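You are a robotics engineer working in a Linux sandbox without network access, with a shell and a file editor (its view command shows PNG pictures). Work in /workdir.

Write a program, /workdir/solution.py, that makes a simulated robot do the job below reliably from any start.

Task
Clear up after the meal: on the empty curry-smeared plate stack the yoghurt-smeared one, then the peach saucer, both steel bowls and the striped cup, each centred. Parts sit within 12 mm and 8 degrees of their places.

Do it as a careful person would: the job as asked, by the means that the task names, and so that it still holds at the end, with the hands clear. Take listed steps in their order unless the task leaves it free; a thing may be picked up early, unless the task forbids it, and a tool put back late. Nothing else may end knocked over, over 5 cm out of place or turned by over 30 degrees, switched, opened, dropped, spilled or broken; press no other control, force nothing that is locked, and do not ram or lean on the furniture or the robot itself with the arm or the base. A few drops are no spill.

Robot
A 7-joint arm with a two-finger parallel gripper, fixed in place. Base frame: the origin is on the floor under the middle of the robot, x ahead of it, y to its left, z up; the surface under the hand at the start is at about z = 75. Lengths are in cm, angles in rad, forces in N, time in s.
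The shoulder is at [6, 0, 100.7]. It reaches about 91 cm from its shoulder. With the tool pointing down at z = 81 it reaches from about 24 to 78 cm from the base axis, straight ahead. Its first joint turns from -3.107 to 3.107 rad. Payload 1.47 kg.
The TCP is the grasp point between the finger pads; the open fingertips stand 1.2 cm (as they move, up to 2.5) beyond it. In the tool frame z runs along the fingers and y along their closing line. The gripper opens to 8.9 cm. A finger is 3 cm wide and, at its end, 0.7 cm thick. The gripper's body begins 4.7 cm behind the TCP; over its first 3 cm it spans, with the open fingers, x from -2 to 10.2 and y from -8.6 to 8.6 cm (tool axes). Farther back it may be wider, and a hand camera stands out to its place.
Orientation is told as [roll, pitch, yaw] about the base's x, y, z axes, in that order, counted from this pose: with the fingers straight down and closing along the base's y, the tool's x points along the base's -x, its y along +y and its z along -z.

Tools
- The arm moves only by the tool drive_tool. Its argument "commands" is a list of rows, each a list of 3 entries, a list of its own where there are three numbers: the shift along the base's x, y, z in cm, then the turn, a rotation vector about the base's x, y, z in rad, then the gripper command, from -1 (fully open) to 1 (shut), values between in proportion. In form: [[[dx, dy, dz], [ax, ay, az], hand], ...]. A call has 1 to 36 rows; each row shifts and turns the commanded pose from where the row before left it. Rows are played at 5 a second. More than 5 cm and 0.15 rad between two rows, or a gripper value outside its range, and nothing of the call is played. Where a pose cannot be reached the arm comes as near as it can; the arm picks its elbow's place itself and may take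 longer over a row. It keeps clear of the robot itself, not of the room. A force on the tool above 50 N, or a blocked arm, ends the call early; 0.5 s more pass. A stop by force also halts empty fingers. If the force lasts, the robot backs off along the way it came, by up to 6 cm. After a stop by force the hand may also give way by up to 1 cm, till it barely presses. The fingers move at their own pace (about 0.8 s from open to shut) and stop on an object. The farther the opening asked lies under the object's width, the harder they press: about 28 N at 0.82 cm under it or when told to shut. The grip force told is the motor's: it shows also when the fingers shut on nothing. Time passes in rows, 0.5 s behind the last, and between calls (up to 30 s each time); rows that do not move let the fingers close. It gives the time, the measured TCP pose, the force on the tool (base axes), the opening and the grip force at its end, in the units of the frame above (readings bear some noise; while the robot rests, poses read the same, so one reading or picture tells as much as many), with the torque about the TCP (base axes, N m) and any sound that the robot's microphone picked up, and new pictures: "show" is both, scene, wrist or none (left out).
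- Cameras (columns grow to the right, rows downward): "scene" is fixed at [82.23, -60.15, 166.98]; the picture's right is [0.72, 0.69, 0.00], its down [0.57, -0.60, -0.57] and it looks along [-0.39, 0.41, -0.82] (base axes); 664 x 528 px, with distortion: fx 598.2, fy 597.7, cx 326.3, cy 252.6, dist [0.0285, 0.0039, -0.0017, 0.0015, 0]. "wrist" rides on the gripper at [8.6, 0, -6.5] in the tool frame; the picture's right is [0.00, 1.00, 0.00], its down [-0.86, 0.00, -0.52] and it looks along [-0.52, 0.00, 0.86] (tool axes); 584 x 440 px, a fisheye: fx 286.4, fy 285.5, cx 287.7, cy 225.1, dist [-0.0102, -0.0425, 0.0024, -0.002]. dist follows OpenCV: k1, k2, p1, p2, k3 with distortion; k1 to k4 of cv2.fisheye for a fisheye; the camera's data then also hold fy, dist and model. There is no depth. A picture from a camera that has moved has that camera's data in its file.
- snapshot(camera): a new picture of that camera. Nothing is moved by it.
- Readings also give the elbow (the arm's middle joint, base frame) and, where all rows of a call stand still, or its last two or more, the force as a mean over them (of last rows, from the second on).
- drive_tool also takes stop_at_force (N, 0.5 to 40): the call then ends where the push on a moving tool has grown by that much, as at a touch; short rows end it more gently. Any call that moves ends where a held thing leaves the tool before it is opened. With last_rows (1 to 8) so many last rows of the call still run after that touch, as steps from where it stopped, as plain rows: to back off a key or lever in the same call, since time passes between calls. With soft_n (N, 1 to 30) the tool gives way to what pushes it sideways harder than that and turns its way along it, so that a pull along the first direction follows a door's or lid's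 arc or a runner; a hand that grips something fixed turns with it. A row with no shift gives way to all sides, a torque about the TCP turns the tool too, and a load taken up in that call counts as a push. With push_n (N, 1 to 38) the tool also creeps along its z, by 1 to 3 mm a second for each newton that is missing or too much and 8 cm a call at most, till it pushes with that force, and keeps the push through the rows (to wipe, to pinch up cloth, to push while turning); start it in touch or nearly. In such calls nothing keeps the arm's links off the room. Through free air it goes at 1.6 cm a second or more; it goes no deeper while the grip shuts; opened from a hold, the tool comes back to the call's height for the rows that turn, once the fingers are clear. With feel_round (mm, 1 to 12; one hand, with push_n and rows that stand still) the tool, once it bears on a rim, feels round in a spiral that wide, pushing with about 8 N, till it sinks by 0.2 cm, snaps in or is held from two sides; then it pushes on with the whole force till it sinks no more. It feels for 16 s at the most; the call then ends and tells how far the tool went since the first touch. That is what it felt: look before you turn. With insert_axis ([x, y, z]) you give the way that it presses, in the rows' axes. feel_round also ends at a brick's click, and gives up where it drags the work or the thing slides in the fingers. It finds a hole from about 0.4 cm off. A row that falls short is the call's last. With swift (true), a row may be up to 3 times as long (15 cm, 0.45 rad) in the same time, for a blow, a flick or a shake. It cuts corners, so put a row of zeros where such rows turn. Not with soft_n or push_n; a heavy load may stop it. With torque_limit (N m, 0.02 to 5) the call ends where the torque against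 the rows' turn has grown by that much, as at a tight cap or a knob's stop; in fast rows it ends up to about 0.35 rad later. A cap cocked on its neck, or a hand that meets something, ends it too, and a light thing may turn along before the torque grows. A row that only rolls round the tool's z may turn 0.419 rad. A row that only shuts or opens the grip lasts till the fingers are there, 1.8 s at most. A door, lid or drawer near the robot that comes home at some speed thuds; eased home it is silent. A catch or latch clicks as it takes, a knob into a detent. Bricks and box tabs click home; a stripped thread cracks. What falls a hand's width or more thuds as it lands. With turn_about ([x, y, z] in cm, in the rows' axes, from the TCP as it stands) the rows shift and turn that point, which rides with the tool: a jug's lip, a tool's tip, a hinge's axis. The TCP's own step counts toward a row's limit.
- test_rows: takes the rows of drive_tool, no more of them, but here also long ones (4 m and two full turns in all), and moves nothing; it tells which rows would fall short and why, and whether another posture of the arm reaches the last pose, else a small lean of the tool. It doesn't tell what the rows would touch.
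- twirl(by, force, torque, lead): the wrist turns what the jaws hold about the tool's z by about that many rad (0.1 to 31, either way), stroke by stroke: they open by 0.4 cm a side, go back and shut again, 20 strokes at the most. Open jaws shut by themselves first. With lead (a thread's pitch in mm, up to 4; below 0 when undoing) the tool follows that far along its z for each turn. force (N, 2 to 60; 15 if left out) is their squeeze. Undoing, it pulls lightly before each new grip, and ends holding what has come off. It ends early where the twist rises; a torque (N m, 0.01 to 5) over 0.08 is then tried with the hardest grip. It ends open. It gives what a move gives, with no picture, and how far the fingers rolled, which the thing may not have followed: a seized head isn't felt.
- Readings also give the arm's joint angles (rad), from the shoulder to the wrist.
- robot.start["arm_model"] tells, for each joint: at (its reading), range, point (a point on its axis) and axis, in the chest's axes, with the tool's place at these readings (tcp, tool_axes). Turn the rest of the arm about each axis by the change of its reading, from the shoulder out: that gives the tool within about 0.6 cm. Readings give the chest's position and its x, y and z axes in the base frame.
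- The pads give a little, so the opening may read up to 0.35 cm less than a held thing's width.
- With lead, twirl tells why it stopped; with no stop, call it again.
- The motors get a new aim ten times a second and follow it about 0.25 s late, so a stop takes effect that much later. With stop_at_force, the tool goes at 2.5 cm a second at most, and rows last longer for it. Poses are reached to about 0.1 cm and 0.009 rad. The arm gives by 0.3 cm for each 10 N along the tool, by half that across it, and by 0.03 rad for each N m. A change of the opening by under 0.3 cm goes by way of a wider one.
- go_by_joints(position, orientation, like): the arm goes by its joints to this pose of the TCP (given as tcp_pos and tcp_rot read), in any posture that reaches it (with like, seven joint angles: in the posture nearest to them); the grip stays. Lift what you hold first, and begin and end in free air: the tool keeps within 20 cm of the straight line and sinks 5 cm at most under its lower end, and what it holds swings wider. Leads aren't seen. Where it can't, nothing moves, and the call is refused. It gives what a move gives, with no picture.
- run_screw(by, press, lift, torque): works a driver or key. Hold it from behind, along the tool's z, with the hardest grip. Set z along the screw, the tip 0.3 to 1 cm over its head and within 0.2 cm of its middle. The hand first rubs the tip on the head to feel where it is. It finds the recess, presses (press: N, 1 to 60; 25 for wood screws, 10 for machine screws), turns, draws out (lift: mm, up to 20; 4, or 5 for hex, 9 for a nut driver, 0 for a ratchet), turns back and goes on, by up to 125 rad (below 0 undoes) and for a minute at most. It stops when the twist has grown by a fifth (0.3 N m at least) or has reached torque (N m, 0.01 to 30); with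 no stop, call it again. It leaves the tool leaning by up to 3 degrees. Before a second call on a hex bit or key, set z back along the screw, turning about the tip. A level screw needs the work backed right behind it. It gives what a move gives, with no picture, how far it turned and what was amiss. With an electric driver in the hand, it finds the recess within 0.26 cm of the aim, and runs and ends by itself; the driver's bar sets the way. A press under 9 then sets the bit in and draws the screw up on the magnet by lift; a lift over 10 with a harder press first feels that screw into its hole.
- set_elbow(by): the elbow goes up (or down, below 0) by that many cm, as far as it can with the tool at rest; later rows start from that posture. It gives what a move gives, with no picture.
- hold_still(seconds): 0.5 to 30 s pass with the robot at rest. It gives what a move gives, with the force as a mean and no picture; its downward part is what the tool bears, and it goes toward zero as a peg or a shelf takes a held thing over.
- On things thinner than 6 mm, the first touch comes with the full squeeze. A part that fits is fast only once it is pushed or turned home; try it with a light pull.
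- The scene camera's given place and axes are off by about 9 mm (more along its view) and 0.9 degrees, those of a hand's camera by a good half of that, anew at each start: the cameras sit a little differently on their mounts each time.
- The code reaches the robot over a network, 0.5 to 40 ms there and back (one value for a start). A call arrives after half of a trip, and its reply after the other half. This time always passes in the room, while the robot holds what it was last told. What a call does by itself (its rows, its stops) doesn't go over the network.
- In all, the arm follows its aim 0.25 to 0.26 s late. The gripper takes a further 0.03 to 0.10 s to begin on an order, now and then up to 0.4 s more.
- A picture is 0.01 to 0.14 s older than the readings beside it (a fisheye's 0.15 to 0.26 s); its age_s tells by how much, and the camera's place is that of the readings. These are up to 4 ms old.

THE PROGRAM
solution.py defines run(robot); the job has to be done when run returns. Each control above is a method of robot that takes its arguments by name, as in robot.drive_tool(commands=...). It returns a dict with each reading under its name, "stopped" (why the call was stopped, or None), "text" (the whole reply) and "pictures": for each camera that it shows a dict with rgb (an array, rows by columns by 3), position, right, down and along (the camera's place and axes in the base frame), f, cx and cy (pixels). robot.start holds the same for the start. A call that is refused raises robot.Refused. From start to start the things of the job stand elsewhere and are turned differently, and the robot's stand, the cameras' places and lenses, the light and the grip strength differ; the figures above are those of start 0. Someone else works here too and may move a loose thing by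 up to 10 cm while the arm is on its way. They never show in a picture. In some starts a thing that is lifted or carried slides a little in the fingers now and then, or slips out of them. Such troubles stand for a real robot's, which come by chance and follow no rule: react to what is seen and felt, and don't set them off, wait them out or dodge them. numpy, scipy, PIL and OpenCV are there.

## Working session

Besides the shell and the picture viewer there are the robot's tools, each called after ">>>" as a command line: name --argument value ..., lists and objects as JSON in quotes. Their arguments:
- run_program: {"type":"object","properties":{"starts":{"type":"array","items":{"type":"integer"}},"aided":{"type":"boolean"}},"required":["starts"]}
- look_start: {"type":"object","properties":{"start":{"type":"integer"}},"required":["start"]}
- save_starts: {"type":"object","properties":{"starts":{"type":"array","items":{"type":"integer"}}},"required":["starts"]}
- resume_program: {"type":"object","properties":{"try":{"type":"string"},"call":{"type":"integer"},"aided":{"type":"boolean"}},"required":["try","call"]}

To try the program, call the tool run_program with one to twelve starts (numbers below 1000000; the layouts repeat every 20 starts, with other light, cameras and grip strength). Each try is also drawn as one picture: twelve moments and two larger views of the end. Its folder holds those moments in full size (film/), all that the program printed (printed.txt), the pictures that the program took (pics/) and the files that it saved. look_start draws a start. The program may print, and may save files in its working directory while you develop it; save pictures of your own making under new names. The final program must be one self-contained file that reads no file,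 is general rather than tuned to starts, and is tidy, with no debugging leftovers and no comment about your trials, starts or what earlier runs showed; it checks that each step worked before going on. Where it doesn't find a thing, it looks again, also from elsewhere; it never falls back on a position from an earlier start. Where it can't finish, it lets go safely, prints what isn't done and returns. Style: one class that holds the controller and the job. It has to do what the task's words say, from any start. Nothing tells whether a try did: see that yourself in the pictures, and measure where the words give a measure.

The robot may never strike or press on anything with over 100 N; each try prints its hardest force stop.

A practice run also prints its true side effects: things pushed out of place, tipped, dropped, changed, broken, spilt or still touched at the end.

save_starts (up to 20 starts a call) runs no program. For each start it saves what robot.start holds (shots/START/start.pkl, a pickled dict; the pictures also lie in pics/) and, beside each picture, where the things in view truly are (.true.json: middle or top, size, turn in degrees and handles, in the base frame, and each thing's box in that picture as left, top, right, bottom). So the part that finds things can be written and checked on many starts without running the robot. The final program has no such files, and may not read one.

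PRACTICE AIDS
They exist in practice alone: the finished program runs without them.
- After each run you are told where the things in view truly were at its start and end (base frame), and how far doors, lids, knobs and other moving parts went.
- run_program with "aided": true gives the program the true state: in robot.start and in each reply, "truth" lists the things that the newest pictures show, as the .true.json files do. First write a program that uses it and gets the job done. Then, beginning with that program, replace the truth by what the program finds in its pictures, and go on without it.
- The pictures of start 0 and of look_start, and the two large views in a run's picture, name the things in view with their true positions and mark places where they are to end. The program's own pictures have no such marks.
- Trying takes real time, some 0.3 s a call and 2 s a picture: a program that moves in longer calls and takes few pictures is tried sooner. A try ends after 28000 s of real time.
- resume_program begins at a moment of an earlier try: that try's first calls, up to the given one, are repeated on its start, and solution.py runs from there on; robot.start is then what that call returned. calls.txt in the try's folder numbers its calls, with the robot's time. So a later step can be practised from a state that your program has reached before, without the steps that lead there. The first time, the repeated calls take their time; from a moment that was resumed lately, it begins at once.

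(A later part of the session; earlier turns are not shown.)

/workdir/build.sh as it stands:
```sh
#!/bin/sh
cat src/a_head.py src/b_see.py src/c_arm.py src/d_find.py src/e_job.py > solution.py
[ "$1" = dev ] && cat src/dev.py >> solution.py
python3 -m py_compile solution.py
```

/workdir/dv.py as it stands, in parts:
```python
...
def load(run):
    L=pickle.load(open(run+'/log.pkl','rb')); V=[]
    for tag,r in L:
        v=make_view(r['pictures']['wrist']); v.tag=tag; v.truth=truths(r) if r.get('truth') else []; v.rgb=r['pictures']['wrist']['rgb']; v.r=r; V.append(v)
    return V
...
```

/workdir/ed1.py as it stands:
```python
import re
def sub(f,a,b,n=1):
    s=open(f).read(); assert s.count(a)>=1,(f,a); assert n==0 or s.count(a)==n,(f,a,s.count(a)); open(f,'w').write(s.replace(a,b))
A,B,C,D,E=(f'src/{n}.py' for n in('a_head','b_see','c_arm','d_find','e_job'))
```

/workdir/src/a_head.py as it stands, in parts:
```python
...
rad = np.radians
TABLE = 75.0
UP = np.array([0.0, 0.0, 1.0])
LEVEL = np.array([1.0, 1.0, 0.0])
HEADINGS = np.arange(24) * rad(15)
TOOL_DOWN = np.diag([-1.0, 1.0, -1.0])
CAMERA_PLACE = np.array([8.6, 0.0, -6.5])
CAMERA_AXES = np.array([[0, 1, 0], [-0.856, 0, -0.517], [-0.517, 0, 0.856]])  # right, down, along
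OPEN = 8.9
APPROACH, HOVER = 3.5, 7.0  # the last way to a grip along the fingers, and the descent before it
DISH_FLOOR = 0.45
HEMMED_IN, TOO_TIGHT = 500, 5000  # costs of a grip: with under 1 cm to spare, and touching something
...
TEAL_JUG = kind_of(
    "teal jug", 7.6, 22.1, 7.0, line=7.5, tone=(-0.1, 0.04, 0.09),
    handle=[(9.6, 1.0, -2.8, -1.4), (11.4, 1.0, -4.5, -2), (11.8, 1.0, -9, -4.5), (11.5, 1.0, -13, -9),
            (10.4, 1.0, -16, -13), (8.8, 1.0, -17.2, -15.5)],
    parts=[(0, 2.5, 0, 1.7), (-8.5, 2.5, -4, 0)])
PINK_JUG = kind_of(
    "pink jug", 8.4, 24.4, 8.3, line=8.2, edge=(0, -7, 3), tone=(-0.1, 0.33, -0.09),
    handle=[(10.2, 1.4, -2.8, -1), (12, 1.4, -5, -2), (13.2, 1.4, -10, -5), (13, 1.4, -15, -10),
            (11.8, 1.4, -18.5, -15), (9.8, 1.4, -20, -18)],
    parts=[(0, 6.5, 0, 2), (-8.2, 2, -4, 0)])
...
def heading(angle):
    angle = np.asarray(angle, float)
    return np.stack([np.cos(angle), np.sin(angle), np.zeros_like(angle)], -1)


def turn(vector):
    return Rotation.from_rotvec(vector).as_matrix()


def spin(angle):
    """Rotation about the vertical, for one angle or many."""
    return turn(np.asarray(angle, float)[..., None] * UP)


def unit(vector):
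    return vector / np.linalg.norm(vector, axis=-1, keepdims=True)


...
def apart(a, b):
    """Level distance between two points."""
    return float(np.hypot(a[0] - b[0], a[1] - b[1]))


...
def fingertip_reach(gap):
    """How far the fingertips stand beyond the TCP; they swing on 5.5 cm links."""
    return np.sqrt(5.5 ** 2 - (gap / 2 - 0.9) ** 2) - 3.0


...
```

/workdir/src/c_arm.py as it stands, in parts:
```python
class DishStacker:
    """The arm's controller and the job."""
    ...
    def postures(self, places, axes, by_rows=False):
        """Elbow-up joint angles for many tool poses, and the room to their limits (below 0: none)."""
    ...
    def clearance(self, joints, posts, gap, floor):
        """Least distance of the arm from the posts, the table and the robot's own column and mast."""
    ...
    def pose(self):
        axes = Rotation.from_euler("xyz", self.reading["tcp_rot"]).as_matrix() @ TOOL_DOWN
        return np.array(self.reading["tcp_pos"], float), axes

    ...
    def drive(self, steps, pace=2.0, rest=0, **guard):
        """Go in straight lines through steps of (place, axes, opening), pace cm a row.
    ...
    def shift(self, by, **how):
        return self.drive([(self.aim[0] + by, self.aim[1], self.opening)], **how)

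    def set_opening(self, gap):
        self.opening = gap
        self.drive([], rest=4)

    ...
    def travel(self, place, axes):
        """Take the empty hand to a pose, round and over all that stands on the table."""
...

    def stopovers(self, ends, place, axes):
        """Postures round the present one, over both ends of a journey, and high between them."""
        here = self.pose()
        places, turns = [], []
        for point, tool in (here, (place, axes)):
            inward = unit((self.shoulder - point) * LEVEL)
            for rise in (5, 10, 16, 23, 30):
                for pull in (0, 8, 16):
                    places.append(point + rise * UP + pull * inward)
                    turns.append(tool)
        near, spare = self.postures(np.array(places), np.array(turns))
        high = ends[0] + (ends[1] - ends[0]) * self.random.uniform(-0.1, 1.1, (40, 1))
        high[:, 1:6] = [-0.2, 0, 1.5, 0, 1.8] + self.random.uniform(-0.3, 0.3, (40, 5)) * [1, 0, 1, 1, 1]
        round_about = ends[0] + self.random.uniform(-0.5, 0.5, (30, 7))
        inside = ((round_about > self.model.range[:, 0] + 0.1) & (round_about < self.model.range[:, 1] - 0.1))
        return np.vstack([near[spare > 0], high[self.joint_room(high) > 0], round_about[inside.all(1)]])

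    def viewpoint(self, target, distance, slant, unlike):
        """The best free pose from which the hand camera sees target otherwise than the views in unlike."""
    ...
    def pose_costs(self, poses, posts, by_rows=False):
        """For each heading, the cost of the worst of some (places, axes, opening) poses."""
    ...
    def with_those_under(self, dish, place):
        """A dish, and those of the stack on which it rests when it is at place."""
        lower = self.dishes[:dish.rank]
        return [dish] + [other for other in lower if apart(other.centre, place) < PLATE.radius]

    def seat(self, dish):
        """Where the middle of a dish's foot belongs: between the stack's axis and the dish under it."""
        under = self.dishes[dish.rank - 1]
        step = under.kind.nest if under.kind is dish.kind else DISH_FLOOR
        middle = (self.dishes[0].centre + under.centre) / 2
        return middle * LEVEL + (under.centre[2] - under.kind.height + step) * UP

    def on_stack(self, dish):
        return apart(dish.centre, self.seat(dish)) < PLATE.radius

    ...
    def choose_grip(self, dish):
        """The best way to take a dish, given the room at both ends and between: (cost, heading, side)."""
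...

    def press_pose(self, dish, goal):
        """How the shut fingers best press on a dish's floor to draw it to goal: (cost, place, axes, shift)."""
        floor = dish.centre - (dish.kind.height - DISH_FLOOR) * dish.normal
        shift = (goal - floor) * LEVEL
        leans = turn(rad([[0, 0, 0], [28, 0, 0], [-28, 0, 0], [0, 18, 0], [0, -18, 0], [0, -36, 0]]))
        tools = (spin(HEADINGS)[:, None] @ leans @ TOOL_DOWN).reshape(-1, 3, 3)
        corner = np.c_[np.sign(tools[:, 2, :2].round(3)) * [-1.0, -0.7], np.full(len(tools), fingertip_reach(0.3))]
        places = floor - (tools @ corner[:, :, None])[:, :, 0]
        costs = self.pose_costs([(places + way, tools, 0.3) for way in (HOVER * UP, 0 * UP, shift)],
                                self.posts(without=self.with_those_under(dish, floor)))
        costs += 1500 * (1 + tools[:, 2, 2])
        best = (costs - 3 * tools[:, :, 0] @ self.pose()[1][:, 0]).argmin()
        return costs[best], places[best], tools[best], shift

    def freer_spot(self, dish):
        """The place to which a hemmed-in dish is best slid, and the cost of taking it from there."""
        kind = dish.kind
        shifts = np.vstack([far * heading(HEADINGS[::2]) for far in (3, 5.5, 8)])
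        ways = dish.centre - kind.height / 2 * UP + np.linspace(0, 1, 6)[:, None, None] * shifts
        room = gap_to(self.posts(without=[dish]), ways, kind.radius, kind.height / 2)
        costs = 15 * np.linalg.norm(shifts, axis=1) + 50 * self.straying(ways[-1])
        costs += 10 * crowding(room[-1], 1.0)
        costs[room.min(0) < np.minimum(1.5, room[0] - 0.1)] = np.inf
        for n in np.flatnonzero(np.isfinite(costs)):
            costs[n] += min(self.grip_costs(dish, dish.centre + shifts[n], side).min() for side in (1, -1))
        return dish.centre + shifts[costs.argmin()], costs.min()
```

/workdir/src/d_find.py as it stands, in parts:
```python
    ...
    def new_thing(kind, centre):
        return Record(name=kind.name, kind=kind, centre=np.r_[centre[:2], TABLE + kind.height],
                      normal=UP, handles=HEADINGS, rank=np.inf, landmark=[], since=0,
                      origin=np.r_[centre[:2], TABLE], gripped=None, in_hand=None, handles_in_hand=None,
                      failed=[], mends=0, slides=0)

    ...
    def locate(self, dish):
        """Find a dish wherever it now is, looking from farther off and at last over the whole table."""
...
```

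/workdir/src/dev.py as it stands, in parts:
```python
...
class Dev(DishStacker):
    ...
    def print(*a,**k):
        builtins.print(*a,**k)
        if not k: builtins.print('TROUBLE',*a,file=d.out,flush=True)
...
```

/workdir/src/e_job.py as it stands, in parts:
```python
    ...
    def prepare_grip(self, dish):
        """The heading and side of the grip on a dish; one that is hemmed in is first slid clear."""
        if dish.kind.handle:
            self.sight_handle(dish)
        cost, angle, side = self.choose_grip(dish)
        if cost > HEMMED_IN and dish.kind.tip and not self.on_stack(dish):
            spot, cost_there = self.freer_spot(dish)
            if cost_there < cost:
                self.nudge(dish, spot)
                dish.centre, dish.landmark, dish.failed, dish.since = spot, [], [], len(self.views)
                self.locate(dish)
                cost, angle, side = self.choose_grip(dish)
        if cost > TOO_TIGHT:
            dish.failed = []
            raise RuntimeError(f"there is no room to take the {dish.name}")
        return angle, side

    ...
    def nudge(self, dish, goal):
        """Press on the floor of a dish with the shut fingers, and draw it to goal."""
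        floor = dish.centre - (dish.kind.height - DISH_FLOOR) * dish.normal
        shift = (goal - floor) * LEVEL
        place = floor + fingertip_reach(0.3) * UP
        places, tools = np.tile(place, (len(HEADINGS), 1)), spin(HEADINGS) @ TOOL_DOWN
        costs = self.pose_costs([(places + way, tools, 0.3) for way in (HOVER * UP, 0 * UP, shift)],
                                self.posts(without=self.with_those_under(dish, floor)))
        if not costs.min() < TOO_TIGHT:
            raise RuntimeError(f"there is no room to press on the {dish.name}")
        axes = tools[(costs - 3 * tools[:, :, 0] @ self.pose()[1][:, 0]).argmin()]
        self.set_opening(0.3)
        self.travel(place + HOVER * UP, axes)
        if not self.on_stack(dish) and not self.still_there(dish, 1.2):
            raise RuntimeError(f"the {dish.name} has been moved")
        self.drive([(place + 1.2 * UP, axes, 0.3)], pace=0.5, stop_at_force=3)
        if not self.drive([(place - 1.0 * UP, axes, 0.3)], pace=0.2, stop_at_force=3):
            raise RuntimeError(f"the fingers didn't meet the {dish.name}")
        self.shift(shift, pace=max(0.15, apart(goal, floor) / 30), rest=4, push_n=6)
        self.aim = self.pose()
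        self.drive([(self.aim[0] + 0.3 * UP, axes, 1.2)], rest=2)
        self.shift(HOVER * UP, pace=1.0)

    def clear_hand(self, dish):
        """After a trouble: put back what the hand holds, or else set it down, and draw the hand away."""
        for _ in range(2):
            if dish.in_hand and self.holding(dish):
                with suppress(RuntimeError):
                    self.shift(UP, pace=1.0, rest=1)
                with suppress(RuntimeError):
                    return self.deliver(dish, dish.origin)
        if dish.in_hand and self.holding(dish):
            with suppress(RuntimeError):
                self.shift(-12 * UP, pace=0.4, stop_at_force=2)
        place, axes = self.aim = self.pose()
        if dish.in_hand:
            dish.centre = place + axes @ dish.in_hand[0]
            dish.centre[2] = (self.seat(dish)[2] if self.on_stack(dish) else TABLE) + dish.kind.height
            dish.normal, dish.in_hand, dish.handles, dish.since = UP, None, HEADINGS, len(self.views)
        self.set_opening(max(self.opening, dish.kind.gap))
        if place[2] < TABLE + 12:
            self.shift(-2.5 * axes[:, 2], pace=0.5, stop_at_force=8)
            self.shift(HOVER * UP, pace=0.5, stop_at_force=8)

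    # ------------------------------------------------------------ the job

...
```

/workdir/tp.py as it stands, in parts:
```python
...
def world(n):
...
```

View /workdir/v/s.png

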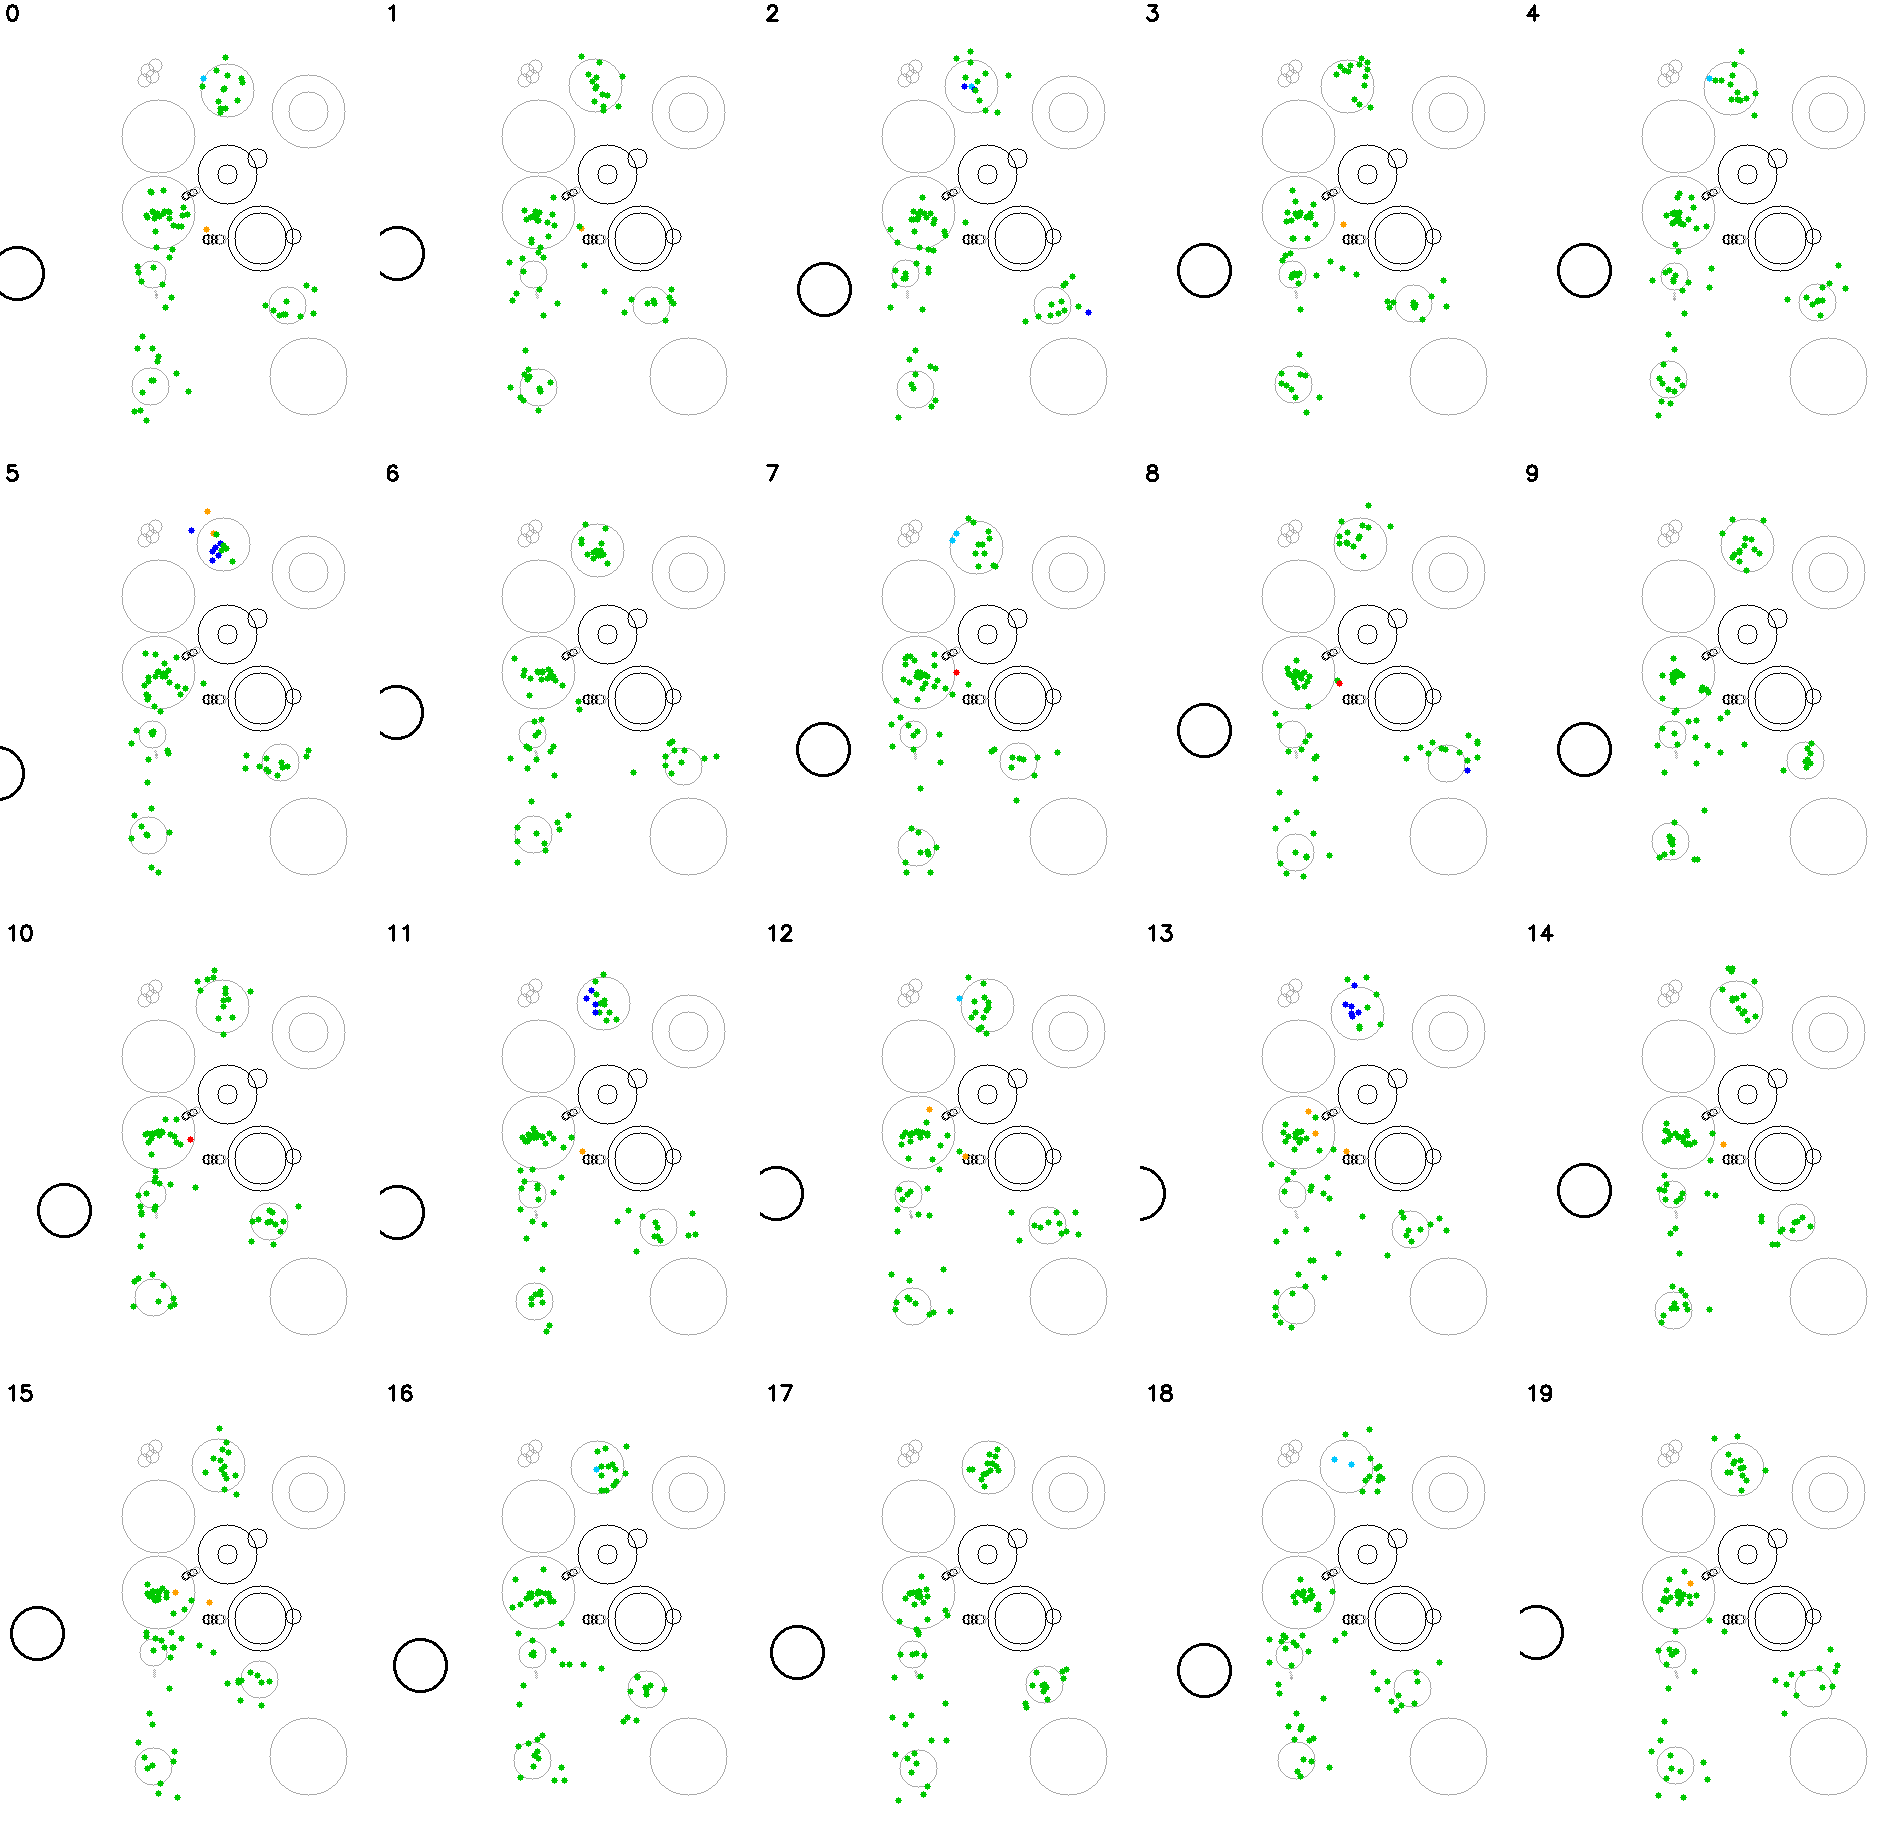

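```bash
cd /workdir && cp solution.py bak/solution_016.py && cat src/a_head.py src/b_see.py src/c_arm.py src/d_find.py src/e_job.py > solution.py && cat >> solution.py <<'E'

def run(robot):
    d=DishStacker(robot)
    def say(t): print(t,d.reading['tcp_pos'],d.reading['contact_force'],d.reading['stopped'])
    d.set_opening(.3)
    axes=turn([0,0,rad(-90)])@turn([rad(28),0,0])@TOOL_DOWN
    floor=np.array([41.8,-14.2,75.45])
    corner=np.r_[np.sign(axes[2,:2].round(3))*[-1,-.7],fingertip_reach(.3)]
    place=floor-axes@corner; print(place,axes[:,2])
    d.drive([(np.array([38,-16,101.]),axes,.3),(place+7*UP,axes,.3)]); say('hover')
    d.drive([(place-UP,axes,.3)],pace=.3,stop_at_force=3); say('touch')
    for sh in ([-2,0,0],[0,-2,0],[2,0,0]):
        d.shift(np.array(sh),pace=.15,rest=4,push_n=6,insert_axis=[0,0,-1]); say('slid'); d.aim=d.pose()
    print(d.reading['text'][:700])
    d.shift(7*UP); robot.snapshot(camera='wrist')
E
```

```text
(no output)
```

>>> run_program --starts '[0]' --aided true

```text
start 0: the program crashed; ended at 6 s after 2 calls; force stops 0; side effects: none; picture: runs/017_start0/film.png
truly, at the start (base frame, cm): curry plate middle [55.1, -0.9, 76.4], turned -95.0 degrees; yoghurt plate middle [41.8, -14.2, 76.4], turned -60.0 degrees; peach saucer middle [75.6, -4.9, 76.1], turned -143.0 degrees; steel bowl middle [9.5, -43.6, 76.5], turned -125.0 degrees; steel bowl middle [48.0, -53.5, 76.5], turned -137.0 degrees; striped cup middle [29.0, -25.3, 78.4], turned -125.0 degrees; jug lid middle [62.2, -20.1, 97.0], turned -17.0 degrees; jug lid middle [55.2, -36.8, 99.7], turned -43.0 degrees; water jug middle [59.8, -19.4, 85.9], turned -17.0 degrees; water jug middle [53.6, -35.3, 86.9], turned -43.0 degrees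; paper scrap middle [26.7, -33.4, 75.1], its own corners [[29.3, -31.2, 75.0], [23.8, -31.7, 75.0], [24.2, -35.7, 75.0], [29.6, -35.2, 75.0]], 100% lying open; newspaper sheet middle [27.7, -43.4, 75.1], its own corners [[36.8, -34.1, 75.1], [20.4, -32.8, 75.2], [18.7, -52.7, 75.0], [35.1, -54.1, 75.3]], 100% lying open; holder cap middle [61.5, 11.4, 76.4], turned -94.0 degrees
truly, at the end (base frame, cm): curry plate middle [55.1, -0.9, 76.4], turned -95.0 degrees; yoghurt plate middle [41.8, -14.2, 76.4], turned -60.0 degrees; peach saucer middle [75.6, -4.9, 76.1], turned -143.0 degrees; steel bowl middle [9.5, -43.6, 76.5], turned -125.0 degrees; steel bowl middle [48.0, -53.5, 76.5], turned -137.0 degrees; striped cup middle [29.0, -25.3, 78.4], turned -125.0 degrees; jug lid middle [62.2, -20.1, 97.0], turned -17.0 degrees; jug lid middle [55.2, -36.8, 99.7], turned -43.0 degrees; water jug middle [59.8, -19.4, 85.9], turned -17.0 degrees; water jug middle [53.6, -35.3, 86.9], turned -43.0 degrees; paper scrap middle [26.7, -33.4, 75.1], its own corners [[29.3, -31.2, 75.0], [23.8, -31.7, 75.0], [24.2, -35.7, 75.0], [29.6, -35.2, 75.0]], 100% lying open; newspaper sheet middle [27.7, -43.4, 75.1], its own corners [[36.8, -34.1, 75.1], [20.4, -32.8, 75.2], [18.7, -52.7, 75.0], [35.1, -54.1, 75.3]], 100% lying open; holder cap middle [61.5, 11.4, 76.4], turned -94.0 degrees
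[ 41.26850413 -14.2         77.94063648] [ 4.69471563e-01  1.04243628e-16 -8.82947593e-01]
Traceback (most recent call last):
  File "solution.py", line 1444, in run
    d.drive([(np.array([38,-16,101.]),axes,.3),(place+7*UP,axes,.3)]); say('hover')
    ~~~~~~~^^^^^^^^^^^^^^^^^^^^^^^^^^^^^^^^^^^^^^^^^^^^^^^^^^^^^^^^^^
  File "solution.py", line 582, in drive
    raise RuntimeError(reply["stopped"] or "a pose was out of reach")
RuntimeError: a pose was out of reach
```

```bash
cd /workdir && sed -i 's/axes=turn(\[0,0,rad(-90)\])@turn(\[rad(28),0,0\])@TOOL_DOWN/axes=turn([0,rad(-30),0])@TOOL_DOWN/' solution.py && tail -16 solution.py | head -6
```

```text
    DishStacker(robot).run()

def run(robot):
    d=DishStacker(robot)
    def say(t): print(t,d.reading['tcp_pos'],d.reading['contact_force'],d.reading['stopped'])
    d.set_opening(.3)
```

>>> run_program --starts '[0]' --aided true

```text
start 0: the program crashed; ended at 21 s after 6 calls; force stops 0; side effects: plate held is still touched; picture: runs/018_start0/film.png
truly, at the start (base frame, cm): curry plate middle [55.1, -0.9, 76.4], turned -95.0 degrees; yoghurt plate middle [41.8, -14.2, 76.4], turned -60.0 degrees; peach saucer middle [75.6, -4.9, 76.1], turned -143.0 degrees; steel bowl middle [9.5, -43.6, 76.5], turned -125.0 degrees; steel bowl middle [48.0, -53.5, 76.5], turned -137.0 degrees; striped cup middle [29.0, -25.3, 78.4], turned -125.0 degrees; jug lid middle [62.2, -20.1, 97.0], turned -17.0 degrees; jug lid middle [55.2, -36.8, 99.7], turned -43.0 degrees; water jug middle [59.8, -19.4, 85.9], turned -17.0 degrees; water jug middle [53.6, -35.3, 86.9], turned -43.0 degrees; paper scrap middle [26.7, -33.4, 75.1], its own corners [[29.3, -31.2, 75.0], [23.8, -31.7, 75.0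], [24.2, -35.7, 75.0], [29.6, -35.2, 75.0]], 100% lying open; newspaper sheet middle [27.7, -43.4, 75.1], its own corners [[36.8, -34.1, 75.1], [20.4, -32.8, 75.2], [18.7, -52.7, 75.0], [35.1, -54.1, 75.3]], 100% lying open; holder cap middle [61.5, 11.4, 76.4], turned -94.0 degrees
truly, at the end (base frame, cm): curry plate middle [55.1, -0.9, 76.4], turned -95.0 degrees; yoghurt plate middle [42.0, -14.7, 76.4], turned -59.0 degrees; peach saucer middle [75.6, -4.9, 76.1], turned -143.0 degrees; steel bowl middle [9.5, -43.6, 76.5], turned -125.0 degrees; steel bowl middle [48.0, -53.5, 76.5], turned -137.0 degrees; striped cup middle [29.0, -25.3, 78.4], turned -125.0 degrees; water jug middle [59.8, -19.4, 85.9], turned -17.0 degrees; paper scrap middle [26.7, -33.4, 75.1], its own corners [[29.3, -31.2, 75.0], [23.8, -31.7, 75.0], [24.2, -35.7, 75.0], [29.6, -35.2, 75.0]], 100% lying open; water jug middle [53.6, -35.3, 86.9], turned -43.0 degrees; jug lid middle [62.2, -20.1, 97.0], turned -17.0 degrees; newspaper sheet middle [27.7, -43.4, 75.1], its own corners [[36.8, -34.1, 75.1], [20.4, -32.8, 75.2], [18.7, -52.7, 75.0], [35.1, -54.1, 75.3]], 100% lying open; jug lid middle [55.2, -36.8, 99.7], turned -43.0 degrees; holder cap middle [61.5, 11.4, 76.4], turned -94.0 degrees; toothpick holder middle [64.9, 11.4, 76.4], turned -91.0 degrees; plastic wrapper middle [16.7, -52.0, 75.2], its own corners [[19.4, -44.9, 75.5], [9.7, -55.0, 75.2], [14.0, -59.1, 75.0], [23.7, -49.1, 75.2]], 100% lying open; potato piece middle [76.3, -40.5, 77.7], turned -173.0 degrees
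[ 41.44171356 -14.2         78.07057031] [ 0.5        0.        -0.8660254]
hover [41.42, -14.24, 84.96] [-0.5, 0.2, 0.7] None
touch [41.33, -14.21, 78.36] [-0.7, 0.6, 0.1] stopped in row 24: the force on the tool changed by as much as was asked; the commanded pose now lies on the row's line, as far along as the tool got
slid [39.64, -14.15, 78.35] [1.4, 1.9, 9.1] None
slid [39.4, -16.14, 78.34] [0.0, -0.5, 2.8] None
Traceback (most recent call last):
  File "solution.py", line 1447, in run
    d.shift(np.array(sh),pace=.15,rest=4,push_n=6,insert_axis=[0,0,-1]); say('slid'); d.aim=d.pose()
    ~~~~~~~^^^^^^^^^^^^^^^^^^^^^^^^^^^^^^^^^^^^^^^^^^^^^^^^^^^^^^^^^^^^
  File "solution.py", line 604, in shift
    return self.drive([(self.aim[0] + by, self.aim[1], self.opening)], **how)
           ~~~~~~~~~~^^^^^^^^^^^^^^^^^^^^^^^^^^^^^^^^^^^^^^^^^^^^^^^^^^^^^^^^
  File "solution.py", line 582, in drive
    raise RuntimeError(reply["stopped"] or "a pose was out of reach")
RuntimeError: stopped in row 10: the held thing left the tool; the commanded pose is now the measured one
```

```bash
cd /workdir && cat src/a_head.py src/b_see.py src/c_arm.py src/d_find.py src/e_job.py > solution.py && cat >> solution.py <<'E'

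def run(robot):
    np.set_printoptions(precision=2,suppress=True)
    d=DishStacker(robot)
    for k,c,h in((TEAL_JUG,[60.7,-19.7],163),(PINK_JUG,[55.2,-36.8],137)):
        t=d.new_thing(k,np.array(c)); t.handles=np.array([rad(h)]); d.things.append(t)
    d.floor=TABLE
    def where():
        return np.array([t['centre'] for t in robot.snapshot(camera='scene')['truth']+robot.snapshot(camera='wrist')['truth'] if t['name']=='peach saucer'][0])
    d.set_opening(.3); c=np.array([75.6,-4.9,0])
    for lean,yaw in(([0,0,0],90),([0,-18,0],0),([0,-36,0],0),([28,0,0],-90),([-28,0,0],90)):
      for mode in ('push','depth'):
        axes=spin(rad(yaw+20))@turn(rad(lean))@TOOL_DOWN
        floor=np.r_[c[:2],75.45]
        corner=np.r_[np.sign(axes[2,:2].round(3))*[-1.5,-.7],fingertip_reach(.3)]
        place=floor-axes@corner
        try:
            d.travel(place+7*UP,axes)
            d.drive([(place-UP,axes,.3)],pace=.3,stop_at_force=3); s=f"{lean} {mode} dz {d.pose()[0][2]-place[2]:.2f}"
            for sh in ([0,3,0],[2,0,0],[-2,-3,0]):
                try:
                    if mode=='push': d.shift(np.array(sh),pace=.2,rest=2,push_n=6); d.aim=d.pose()
                    else:
                        if sh[1]==3: d.shift(-.15*UP,rest=1)
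                        d.shift(np.array(sh),pace=.2,rest=2)
                except RuntimeError as e: s+=' STOP'
                n=where(); s+=f" | {(n-c)[:2]} F{d.reading['contact_force']}"; c=n
            print(s); d.shift(7*UP)
        except RuntimeError as e: print(lean,mode,e); d.shift(7*UP)
E
```

```text
(no output)
```

>>> run_program --starts '[0]' --aided true

```text
start 0: the program ran to its end; ended at 228 s after 136 calls; force stops 0; side effects: none; picture: runs/019_start0/film.png
truly, at the start (base frame, cm): curry plate middle [55.1, -0.9, 76.4], turned -95.0 degrees; yoghurt plate middle [41.8, -14.2, 76.4], turned -60.0 degrees; peach saucer middle [75.6, -4.9, 76.1], turned -143.0 degrees; steel bowl middle [9.5, -43.6, 76.5], turned -125.0 degrees; steel bowl middle [48.0, -53.5, 76.5], turned -137.0 degrees; striped cup middle [29.0, -25.3, 78.4], turned -125.0 degrees; jug lid middle [62.2, -20.1, 97.0], turned -17.0 degrees; jug lid middle [55.2, -36.8, 99.7], turned -43.0 degrees; water jug middle [59.8, -19.4, 85.9], turned -17.0 degrees; water jug middle [53.6, -35.3, 86.9], turned -43.0 degrees; paper scrap middle [26.7, -33.4, 75.1], its own corners [[29.3, -31.2, 75.0], [23.8, -31.7, 75.0], [24.2, -35.7, 75.0], [29.6, -35.2, 75.0]], 100% lying open; newspaper sheet middle [27.7, -43.4, 75.1], its own corners [[36.8, -34.1, 75.1], [20.4, -32.8, 75.2], [18.7, -52.7, 75.0], [35.1, -54.1, 75.3]], 100% lying open; holder cap middle [61.5, 11.4, 76.4], turned -94.0 degrees
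truly, at the end (base frame, cm): curry plate middle [55.1, -0.9, 76.4], turned -95.0 degrees; yoghurt plate middle [41.8, -14.2, 76.4], turned -60.0 degrees; peach saucer middle [83.9, -0.7, 76.1], turned -149.0 degrees; steel bowl middle [9.5, -43.6, 76.5], turned -125.0 degrees; steel bowl middle [48.0, -53.5, 76.5], turned -137.0 degrees; striped cup middle [29.0, -25.3, 78.4], turned -125.0 degrees; chutney pot middle [93.3, -0.7, 76.4], turned -135.0 degrees; pizza box right front ear middle [90.9, 7.1, 75.2], turned to 0.0 degrees (shut 90.0, open 0.0); pizza box inner wall middle [78.3, 11.2, 75.2], turned to -0.0 degrees (shut 90.0, open 0.0); chicken scrap middle [84.7, -18.5, 76.5], turned -162.0 degrees; pizza box wall top middle [80.4, 13.3, 75.2], turned to -0.0 degrees (shut 90.0, open 0.0); chicken bone middle [85.3, -20.1, 76.6], turned 173.0 degrees; chicken scrap middle [84.3, -21.9, 76.7], turned -115.0 degrees; pizza box front wall middle [82.5, 15.4, 75.2], turned to 0.0 degrees (shut 90.0, open 0.0); flatbread piece middle [86.4, -21.7, 75.8]; chicken scrap middle [86.7, -22.4, 76.5], turned -150.0 degrees
truly, parts that move: pizza box inner wall turns from 90 (shut) to 0 (open) degrees: -0 at the start, -0 to -0 on the way, -0 at the end; pizza box wall top turns from 90 (shut) to 0 (open) degrees: -0 at the start, -0 to -0 on the way, -0 at the end; pizza box right front ear turns from 90 (shut) to 0 (open) degrees: -0 at the start, -0 to -0 on the way, 0 at the end; pizza box front wall turns from 90 (shut) to 0 (open) degrees: -0 at the start, -0 to -0 on the way, 0 at the end; pizza box left front ear turns from 90 (shut) to 0 (open) degrees: -0 at the start, -0 to -0 on the way, -0 at the end; pizza box left side turns from 90 (shut) to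 0 (open) degrees: 0 at the start, 0 to 0 on the way, 0 at the end; pizza box left back ear turns from 90 (shut) to 0 (open) degrees: 0 at the start, 0 to 0 on the way, 0 at the end; pizza box right side turns from 90 (shut) to 0 (open) degrees: 0 at the start, 0 to 0.1 on the way, 0.1 at the end
[0, 0, 0] push dz 0.05 | [0.1 2.7] F[1.0, -2.5, 5.4] | [1.2 0.1] F[-1.6, 0.1, 4.4] | [-1.6 -2.6] F[0.8, 3.8, 6.1]
[0, 0, 0] depth dz 0.07 | [0.  1.4] F[0.0, -0.5, 2.9] | [0.5 0. ] F[1.3, 0.1, 3.1] | [-0.8 -1.7] F[1.5, 0.1, 3.0]
[0, -18, 0] push dz 0.07 | [0.4 2.7] F[-1.1, -0.2, 6.6] | [1.5 0.2] F[-1.3, 1.2, 4.1] | [-1.6 -2.4] F[2.2, 2.7, 7.6]
[0, -18, 0] depth dz 0.07 | [0.2 1.6] F[0.5, -0.6, 2.8] | [1.8 0.1] F[-2.1, 0.0, 3.2] STOP | [-0.5 -1.3] F[-0.1, 0.9, 2.6]
[0, -36, 0] push dz 0.10 | [0.5 2.1] F[0.4, -3.2, 6.6] | [1.6 0.3] F[-2.6, 0.4, 5.6] | [-1.  -2.5] F[4.8, 2.5, 10.1]
[0, -36, 0] push stopped in row 3: the held thing left the tool; the commanded pose is now the measured one
[0, -36, 0] depth dz 0.07 | [0.2 2.2] F[-0.1, -1.9, 2.8] | [1.6 0.2] F[-1.0, -1.4, 3.4] | [-1.8 -2.6] F[1.5, 1.8, 4.0]
[28, 0, 0] push dz 0.04 | [0.8 3.1] F[-0.5, -0.7, 4.9] | [1.5 0. ] F[-2.4, 0.2, 5.4] | [-1.  -2.4] F[2.4, 3.2, 8.0]
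[28, 0, 0] depth dz 0.05 | [0.4 2.2] F[-0.2, -1.4, 2.7] | [1.9 0.2] F[-1.2, 0.3, 4.5] | [ 0.  -0.2] F[-0.6, 0.9, 3.4]
[-28, 0, 0] push dz 0.04 | [0.6 1. ] F[-0.3, -3.0, 5.3] | [ 0.8 -0.1] F[-2.6, -1.6, 3.6] | [-0.8 -2.3] F[1.5, 2.3, 10.4]
[-28, 0, 0] depth dz 0.03 | [0.2 2.3] F[-0.5, -1.3, 2.9] | [ 1.6 -0.1] F[-2.0, -0.4, 3.7] | [0. 0.] F[-0.5, 0.7, 2.9]
```

```bash
cd /workdir && cat > e13.py <<'P'
from ed1 import *
s=open(C).read()
a=s.index('    def press_pose('); b=s.index('    def freer_spot(')
s=s[:a]+'''    def press_pose(self, dish, goal):
        """How the shut fingers best meet a dish's floor to draw it to goal: (cost, place, axes, shift)."""
        floor = dish.centre - (dish.kind.height - DISH_FLOOR) * dish.normal
        shift = (goal - floor) * LEVEL
        leans = turn(np.outer(rad([0, 18, -18, 34, -34]), [0, 1, 0]))
        tools = (spin(HEADINGS)[:, None] @ leans @ TOOL_DOWN).reshape(-1, 3, 3)
        corner = 1.5 * np.sign(tools[:, 2, :1].round(3)) * tools[:, :, 0]
        places = floor + corner - fingertip_reach(0.3) * tools[:, :, 2]
        costs = self.pose_costs([(places + way, tools, 0.3) for way in (HOVER * UP, 0 * UP, shift)],
                                self.posts(without=self.with_those_under(dish, floor)))
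        costs += 1500 * (1 + tools[:, 2, 2])
        best = (costs - 3 * tools[:, :, 0] @ self.pose()[1][:, 0]).argmin()
        return costs[best], places[best], tools[best], shift

'''+s[b:]
open(C,'w').write(s)
sub(C,'''    def stopovers(self, ends, place, axes):''','''    def back_out(self):
        """If the hand is close to something, draw it gently the way that gives it most room."""
        place, axes = self.aim = self.pose()
        posts = self.posts()
        if self.clearance(self.joints()[None], posts, self.opening, self.floor)[0] > 3:
            return
        ways = 6 * unit(np.vstack([UP] + [heading(HEADINGS[::2]) + rise * UP for rise in (0.3, 1.5)]))
        total = 0.0
        for share in (0.3, 0.6, 1.0):
            joints, spare = self.postures(place + share * ways, np.tile(axes, (len(ways), 1, 1)))
            total += np.where(spare > 0, self.clearance(joints, posts, self.opening, self.floor), -20)
        self.shift(ways[total.argmax()], pace=0.5, stop_at_force=5)

    def stopovers(self, ends, place, axes):''')
sub(E,'''        if cost > HEMMED_IN and dish.kind.tip and not self.on_stack(dish):
            spot, cost_there = self.freer_spot(dish)
            if cost_there < cost:
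                self.nudge(dish, spot)
                dish.centre, dish.landmark, dish.failed, dish.since = spot, [], [], len(self.views)
                self.locate(dish)
                cost, angle, side = self.choose_grip(dish)
''','''        for _ in range(2):
            if cost < HEMMED_IN or not dish.kind.tip or self.on_stack(dish):
                break
            spot, cost_there = self.freer_spot(dish)
            if max(cost_there, self.press_pose(dish, spot)[0]) > min(0.8 * cost, TOO_TIGHT):
                break
            self.nudge(dish, spot)
            dish.centre, dish.landmark, dish.failed, dish.since = spot, [], [], len(self.views)
            self.locate(dish)
            cost, angle, side = self.choose_grip(dish)
''')
s=open(E).read()
a=s.index('        floor = dish.centre - (dish.kind.height - DISH_FLOOR) * dish.normal'); b=s.index('        self.set_opening(0.3)')
s=s[:a]+'''        cost, place, axes, shift = self.press_pose(dish, goal)
        if cost > TOO_TIGHT:
            raise RuntimeError(f"there is no room to press on the {dish.name}")
'''+s[b:]
open(E,'w').write(s)
sub(E,'pace=max(0.15, apart(goal, floor) / 30)','pace=max(0.15, np.linalg.norm(shift) / 30)')
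sub(E,'''            self.shift(HOVER * UP, pace=0.5, stop_at_force=8)
''','''            self.shift(HOVER * UP, pace=0.5, stop_at_force=8)
        self.back_out()
''')
P
python3 e13.py && sh build.sh dev && timeout 500 python3 u5.py 2 5 11 13 8 | tail -5; cat > u6.py <<'E'
from tp import *
d,o,Rz,ang=world(4)
d.dishes[0].centre=d.dishes[1].centre.copy()
for dish in d.dishes[1:]: dish.centre=d.seat(dish)+dish.kind.height*UP
p=json.load(open(sorted(glob.glob('runs/016_start104/pics/*wrist.json'))[-1]))
cam=np.array([p[k] for k in('right','down','along')]).T@CAMERA_AXES; axes=Rotation.from_matrix(cam).as_matrix(); place=np.array(p['position'])-axes@CAMERA_PLACE
print(place,axes[:,2])
E
python3 u6.py; tail -32 runs/016_start104/calls.txt | tr '\n' ';'
```

```text
2 striped cup [36.89 18.65 81.9 ] inf
[(('bowl', 'lean'), 1), (('bowl', 'ok'), 139), (('cup', 'STUCK'), 1), (('cup', 'ok'), 67), (('cup', 'tight'), 2), (('plate', 'ok'), 70), (('saucer', 'lean'), 17), (('saucer', 'nudge'), 3), (('saucer', 'ok'), 49), (('saucer', 'tight'), 1)]
[29.64 15.09 88.87] [ 0.01  0.37 -0.93]
206 324.5 s snapshot;207 327.9 s drive_tool;208 330.5 s go_by_joints;209 330.5 s snapshot;210 334.1 s drive_tool;211 334.1 s snapshot;212 336.3 s drive_tool;213 336.3 s snapshot;214 338.1 s drive_tool;215 339.8 s drive_tool;216 339.8 s snapshot;217 340.4 s test_rows;218 345.6 s drive_tool;219 345.6 s snapshot;220 346.5 s drive_tool;221 351.2 s drive_tool;222 352.8 s drive_tool;223 354.9 s drive_tool;224 356.6 s drive_tool;225 358.2 s drive_tool;226 359.9 s drive_tool;227 361.5 s drive_tool;228 363.1 s drive_tool;229 364.8 s drive_tool;230 366.4 s drive_tool;231 368.0 s drive_tool;232 369.7 s drive_tool;233 371.3 s drive_tool;234 373.0 s drive_tool;235 374.6 s drive_tool;236 376.2 s drive_tool;237 377.8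 s drive_tool;
```

```bash
cd /workdir && cat >> u6.py <<'E'
def setpose(p,a):
    j,sp=d.postures(p[None],a[None]); d.reading=dict(d.reading); d.reading.update({'tcp_pos':p,'tcp_rot':Rotation.from_matrix(a@TOOL_DOWN).as_euler('xyz'),'joint angles':j[0],'stopped':None}); d.aim=(p,a)
    return d.clearance(j,d.posts(),d.opening,d.floor)
d.opening=OPEN
print('room',setpose(place,axes))
d.hop=lambda *a:print('hop'); d.raise_elbow=lambda:None
def shift(by,**k): print('shift',by,setpose(d.aim[0]+by,d.aim[1]))
d.shift=shift
for _ in range(3):
    try: d.travel(*d.viewpoint(d.dishes[5].centre,24,rad(28),[])); break
    except RuntimeError as e: print(e); d.back_out()
E
python3 u6.py
```

```text
[29.64 15.09 88.87] [ 0.01  0.37 -0.93]
room [1.38]
there is no free way to a pose
shift [-0.   -3.33  4.99] [4.06]
hop
```

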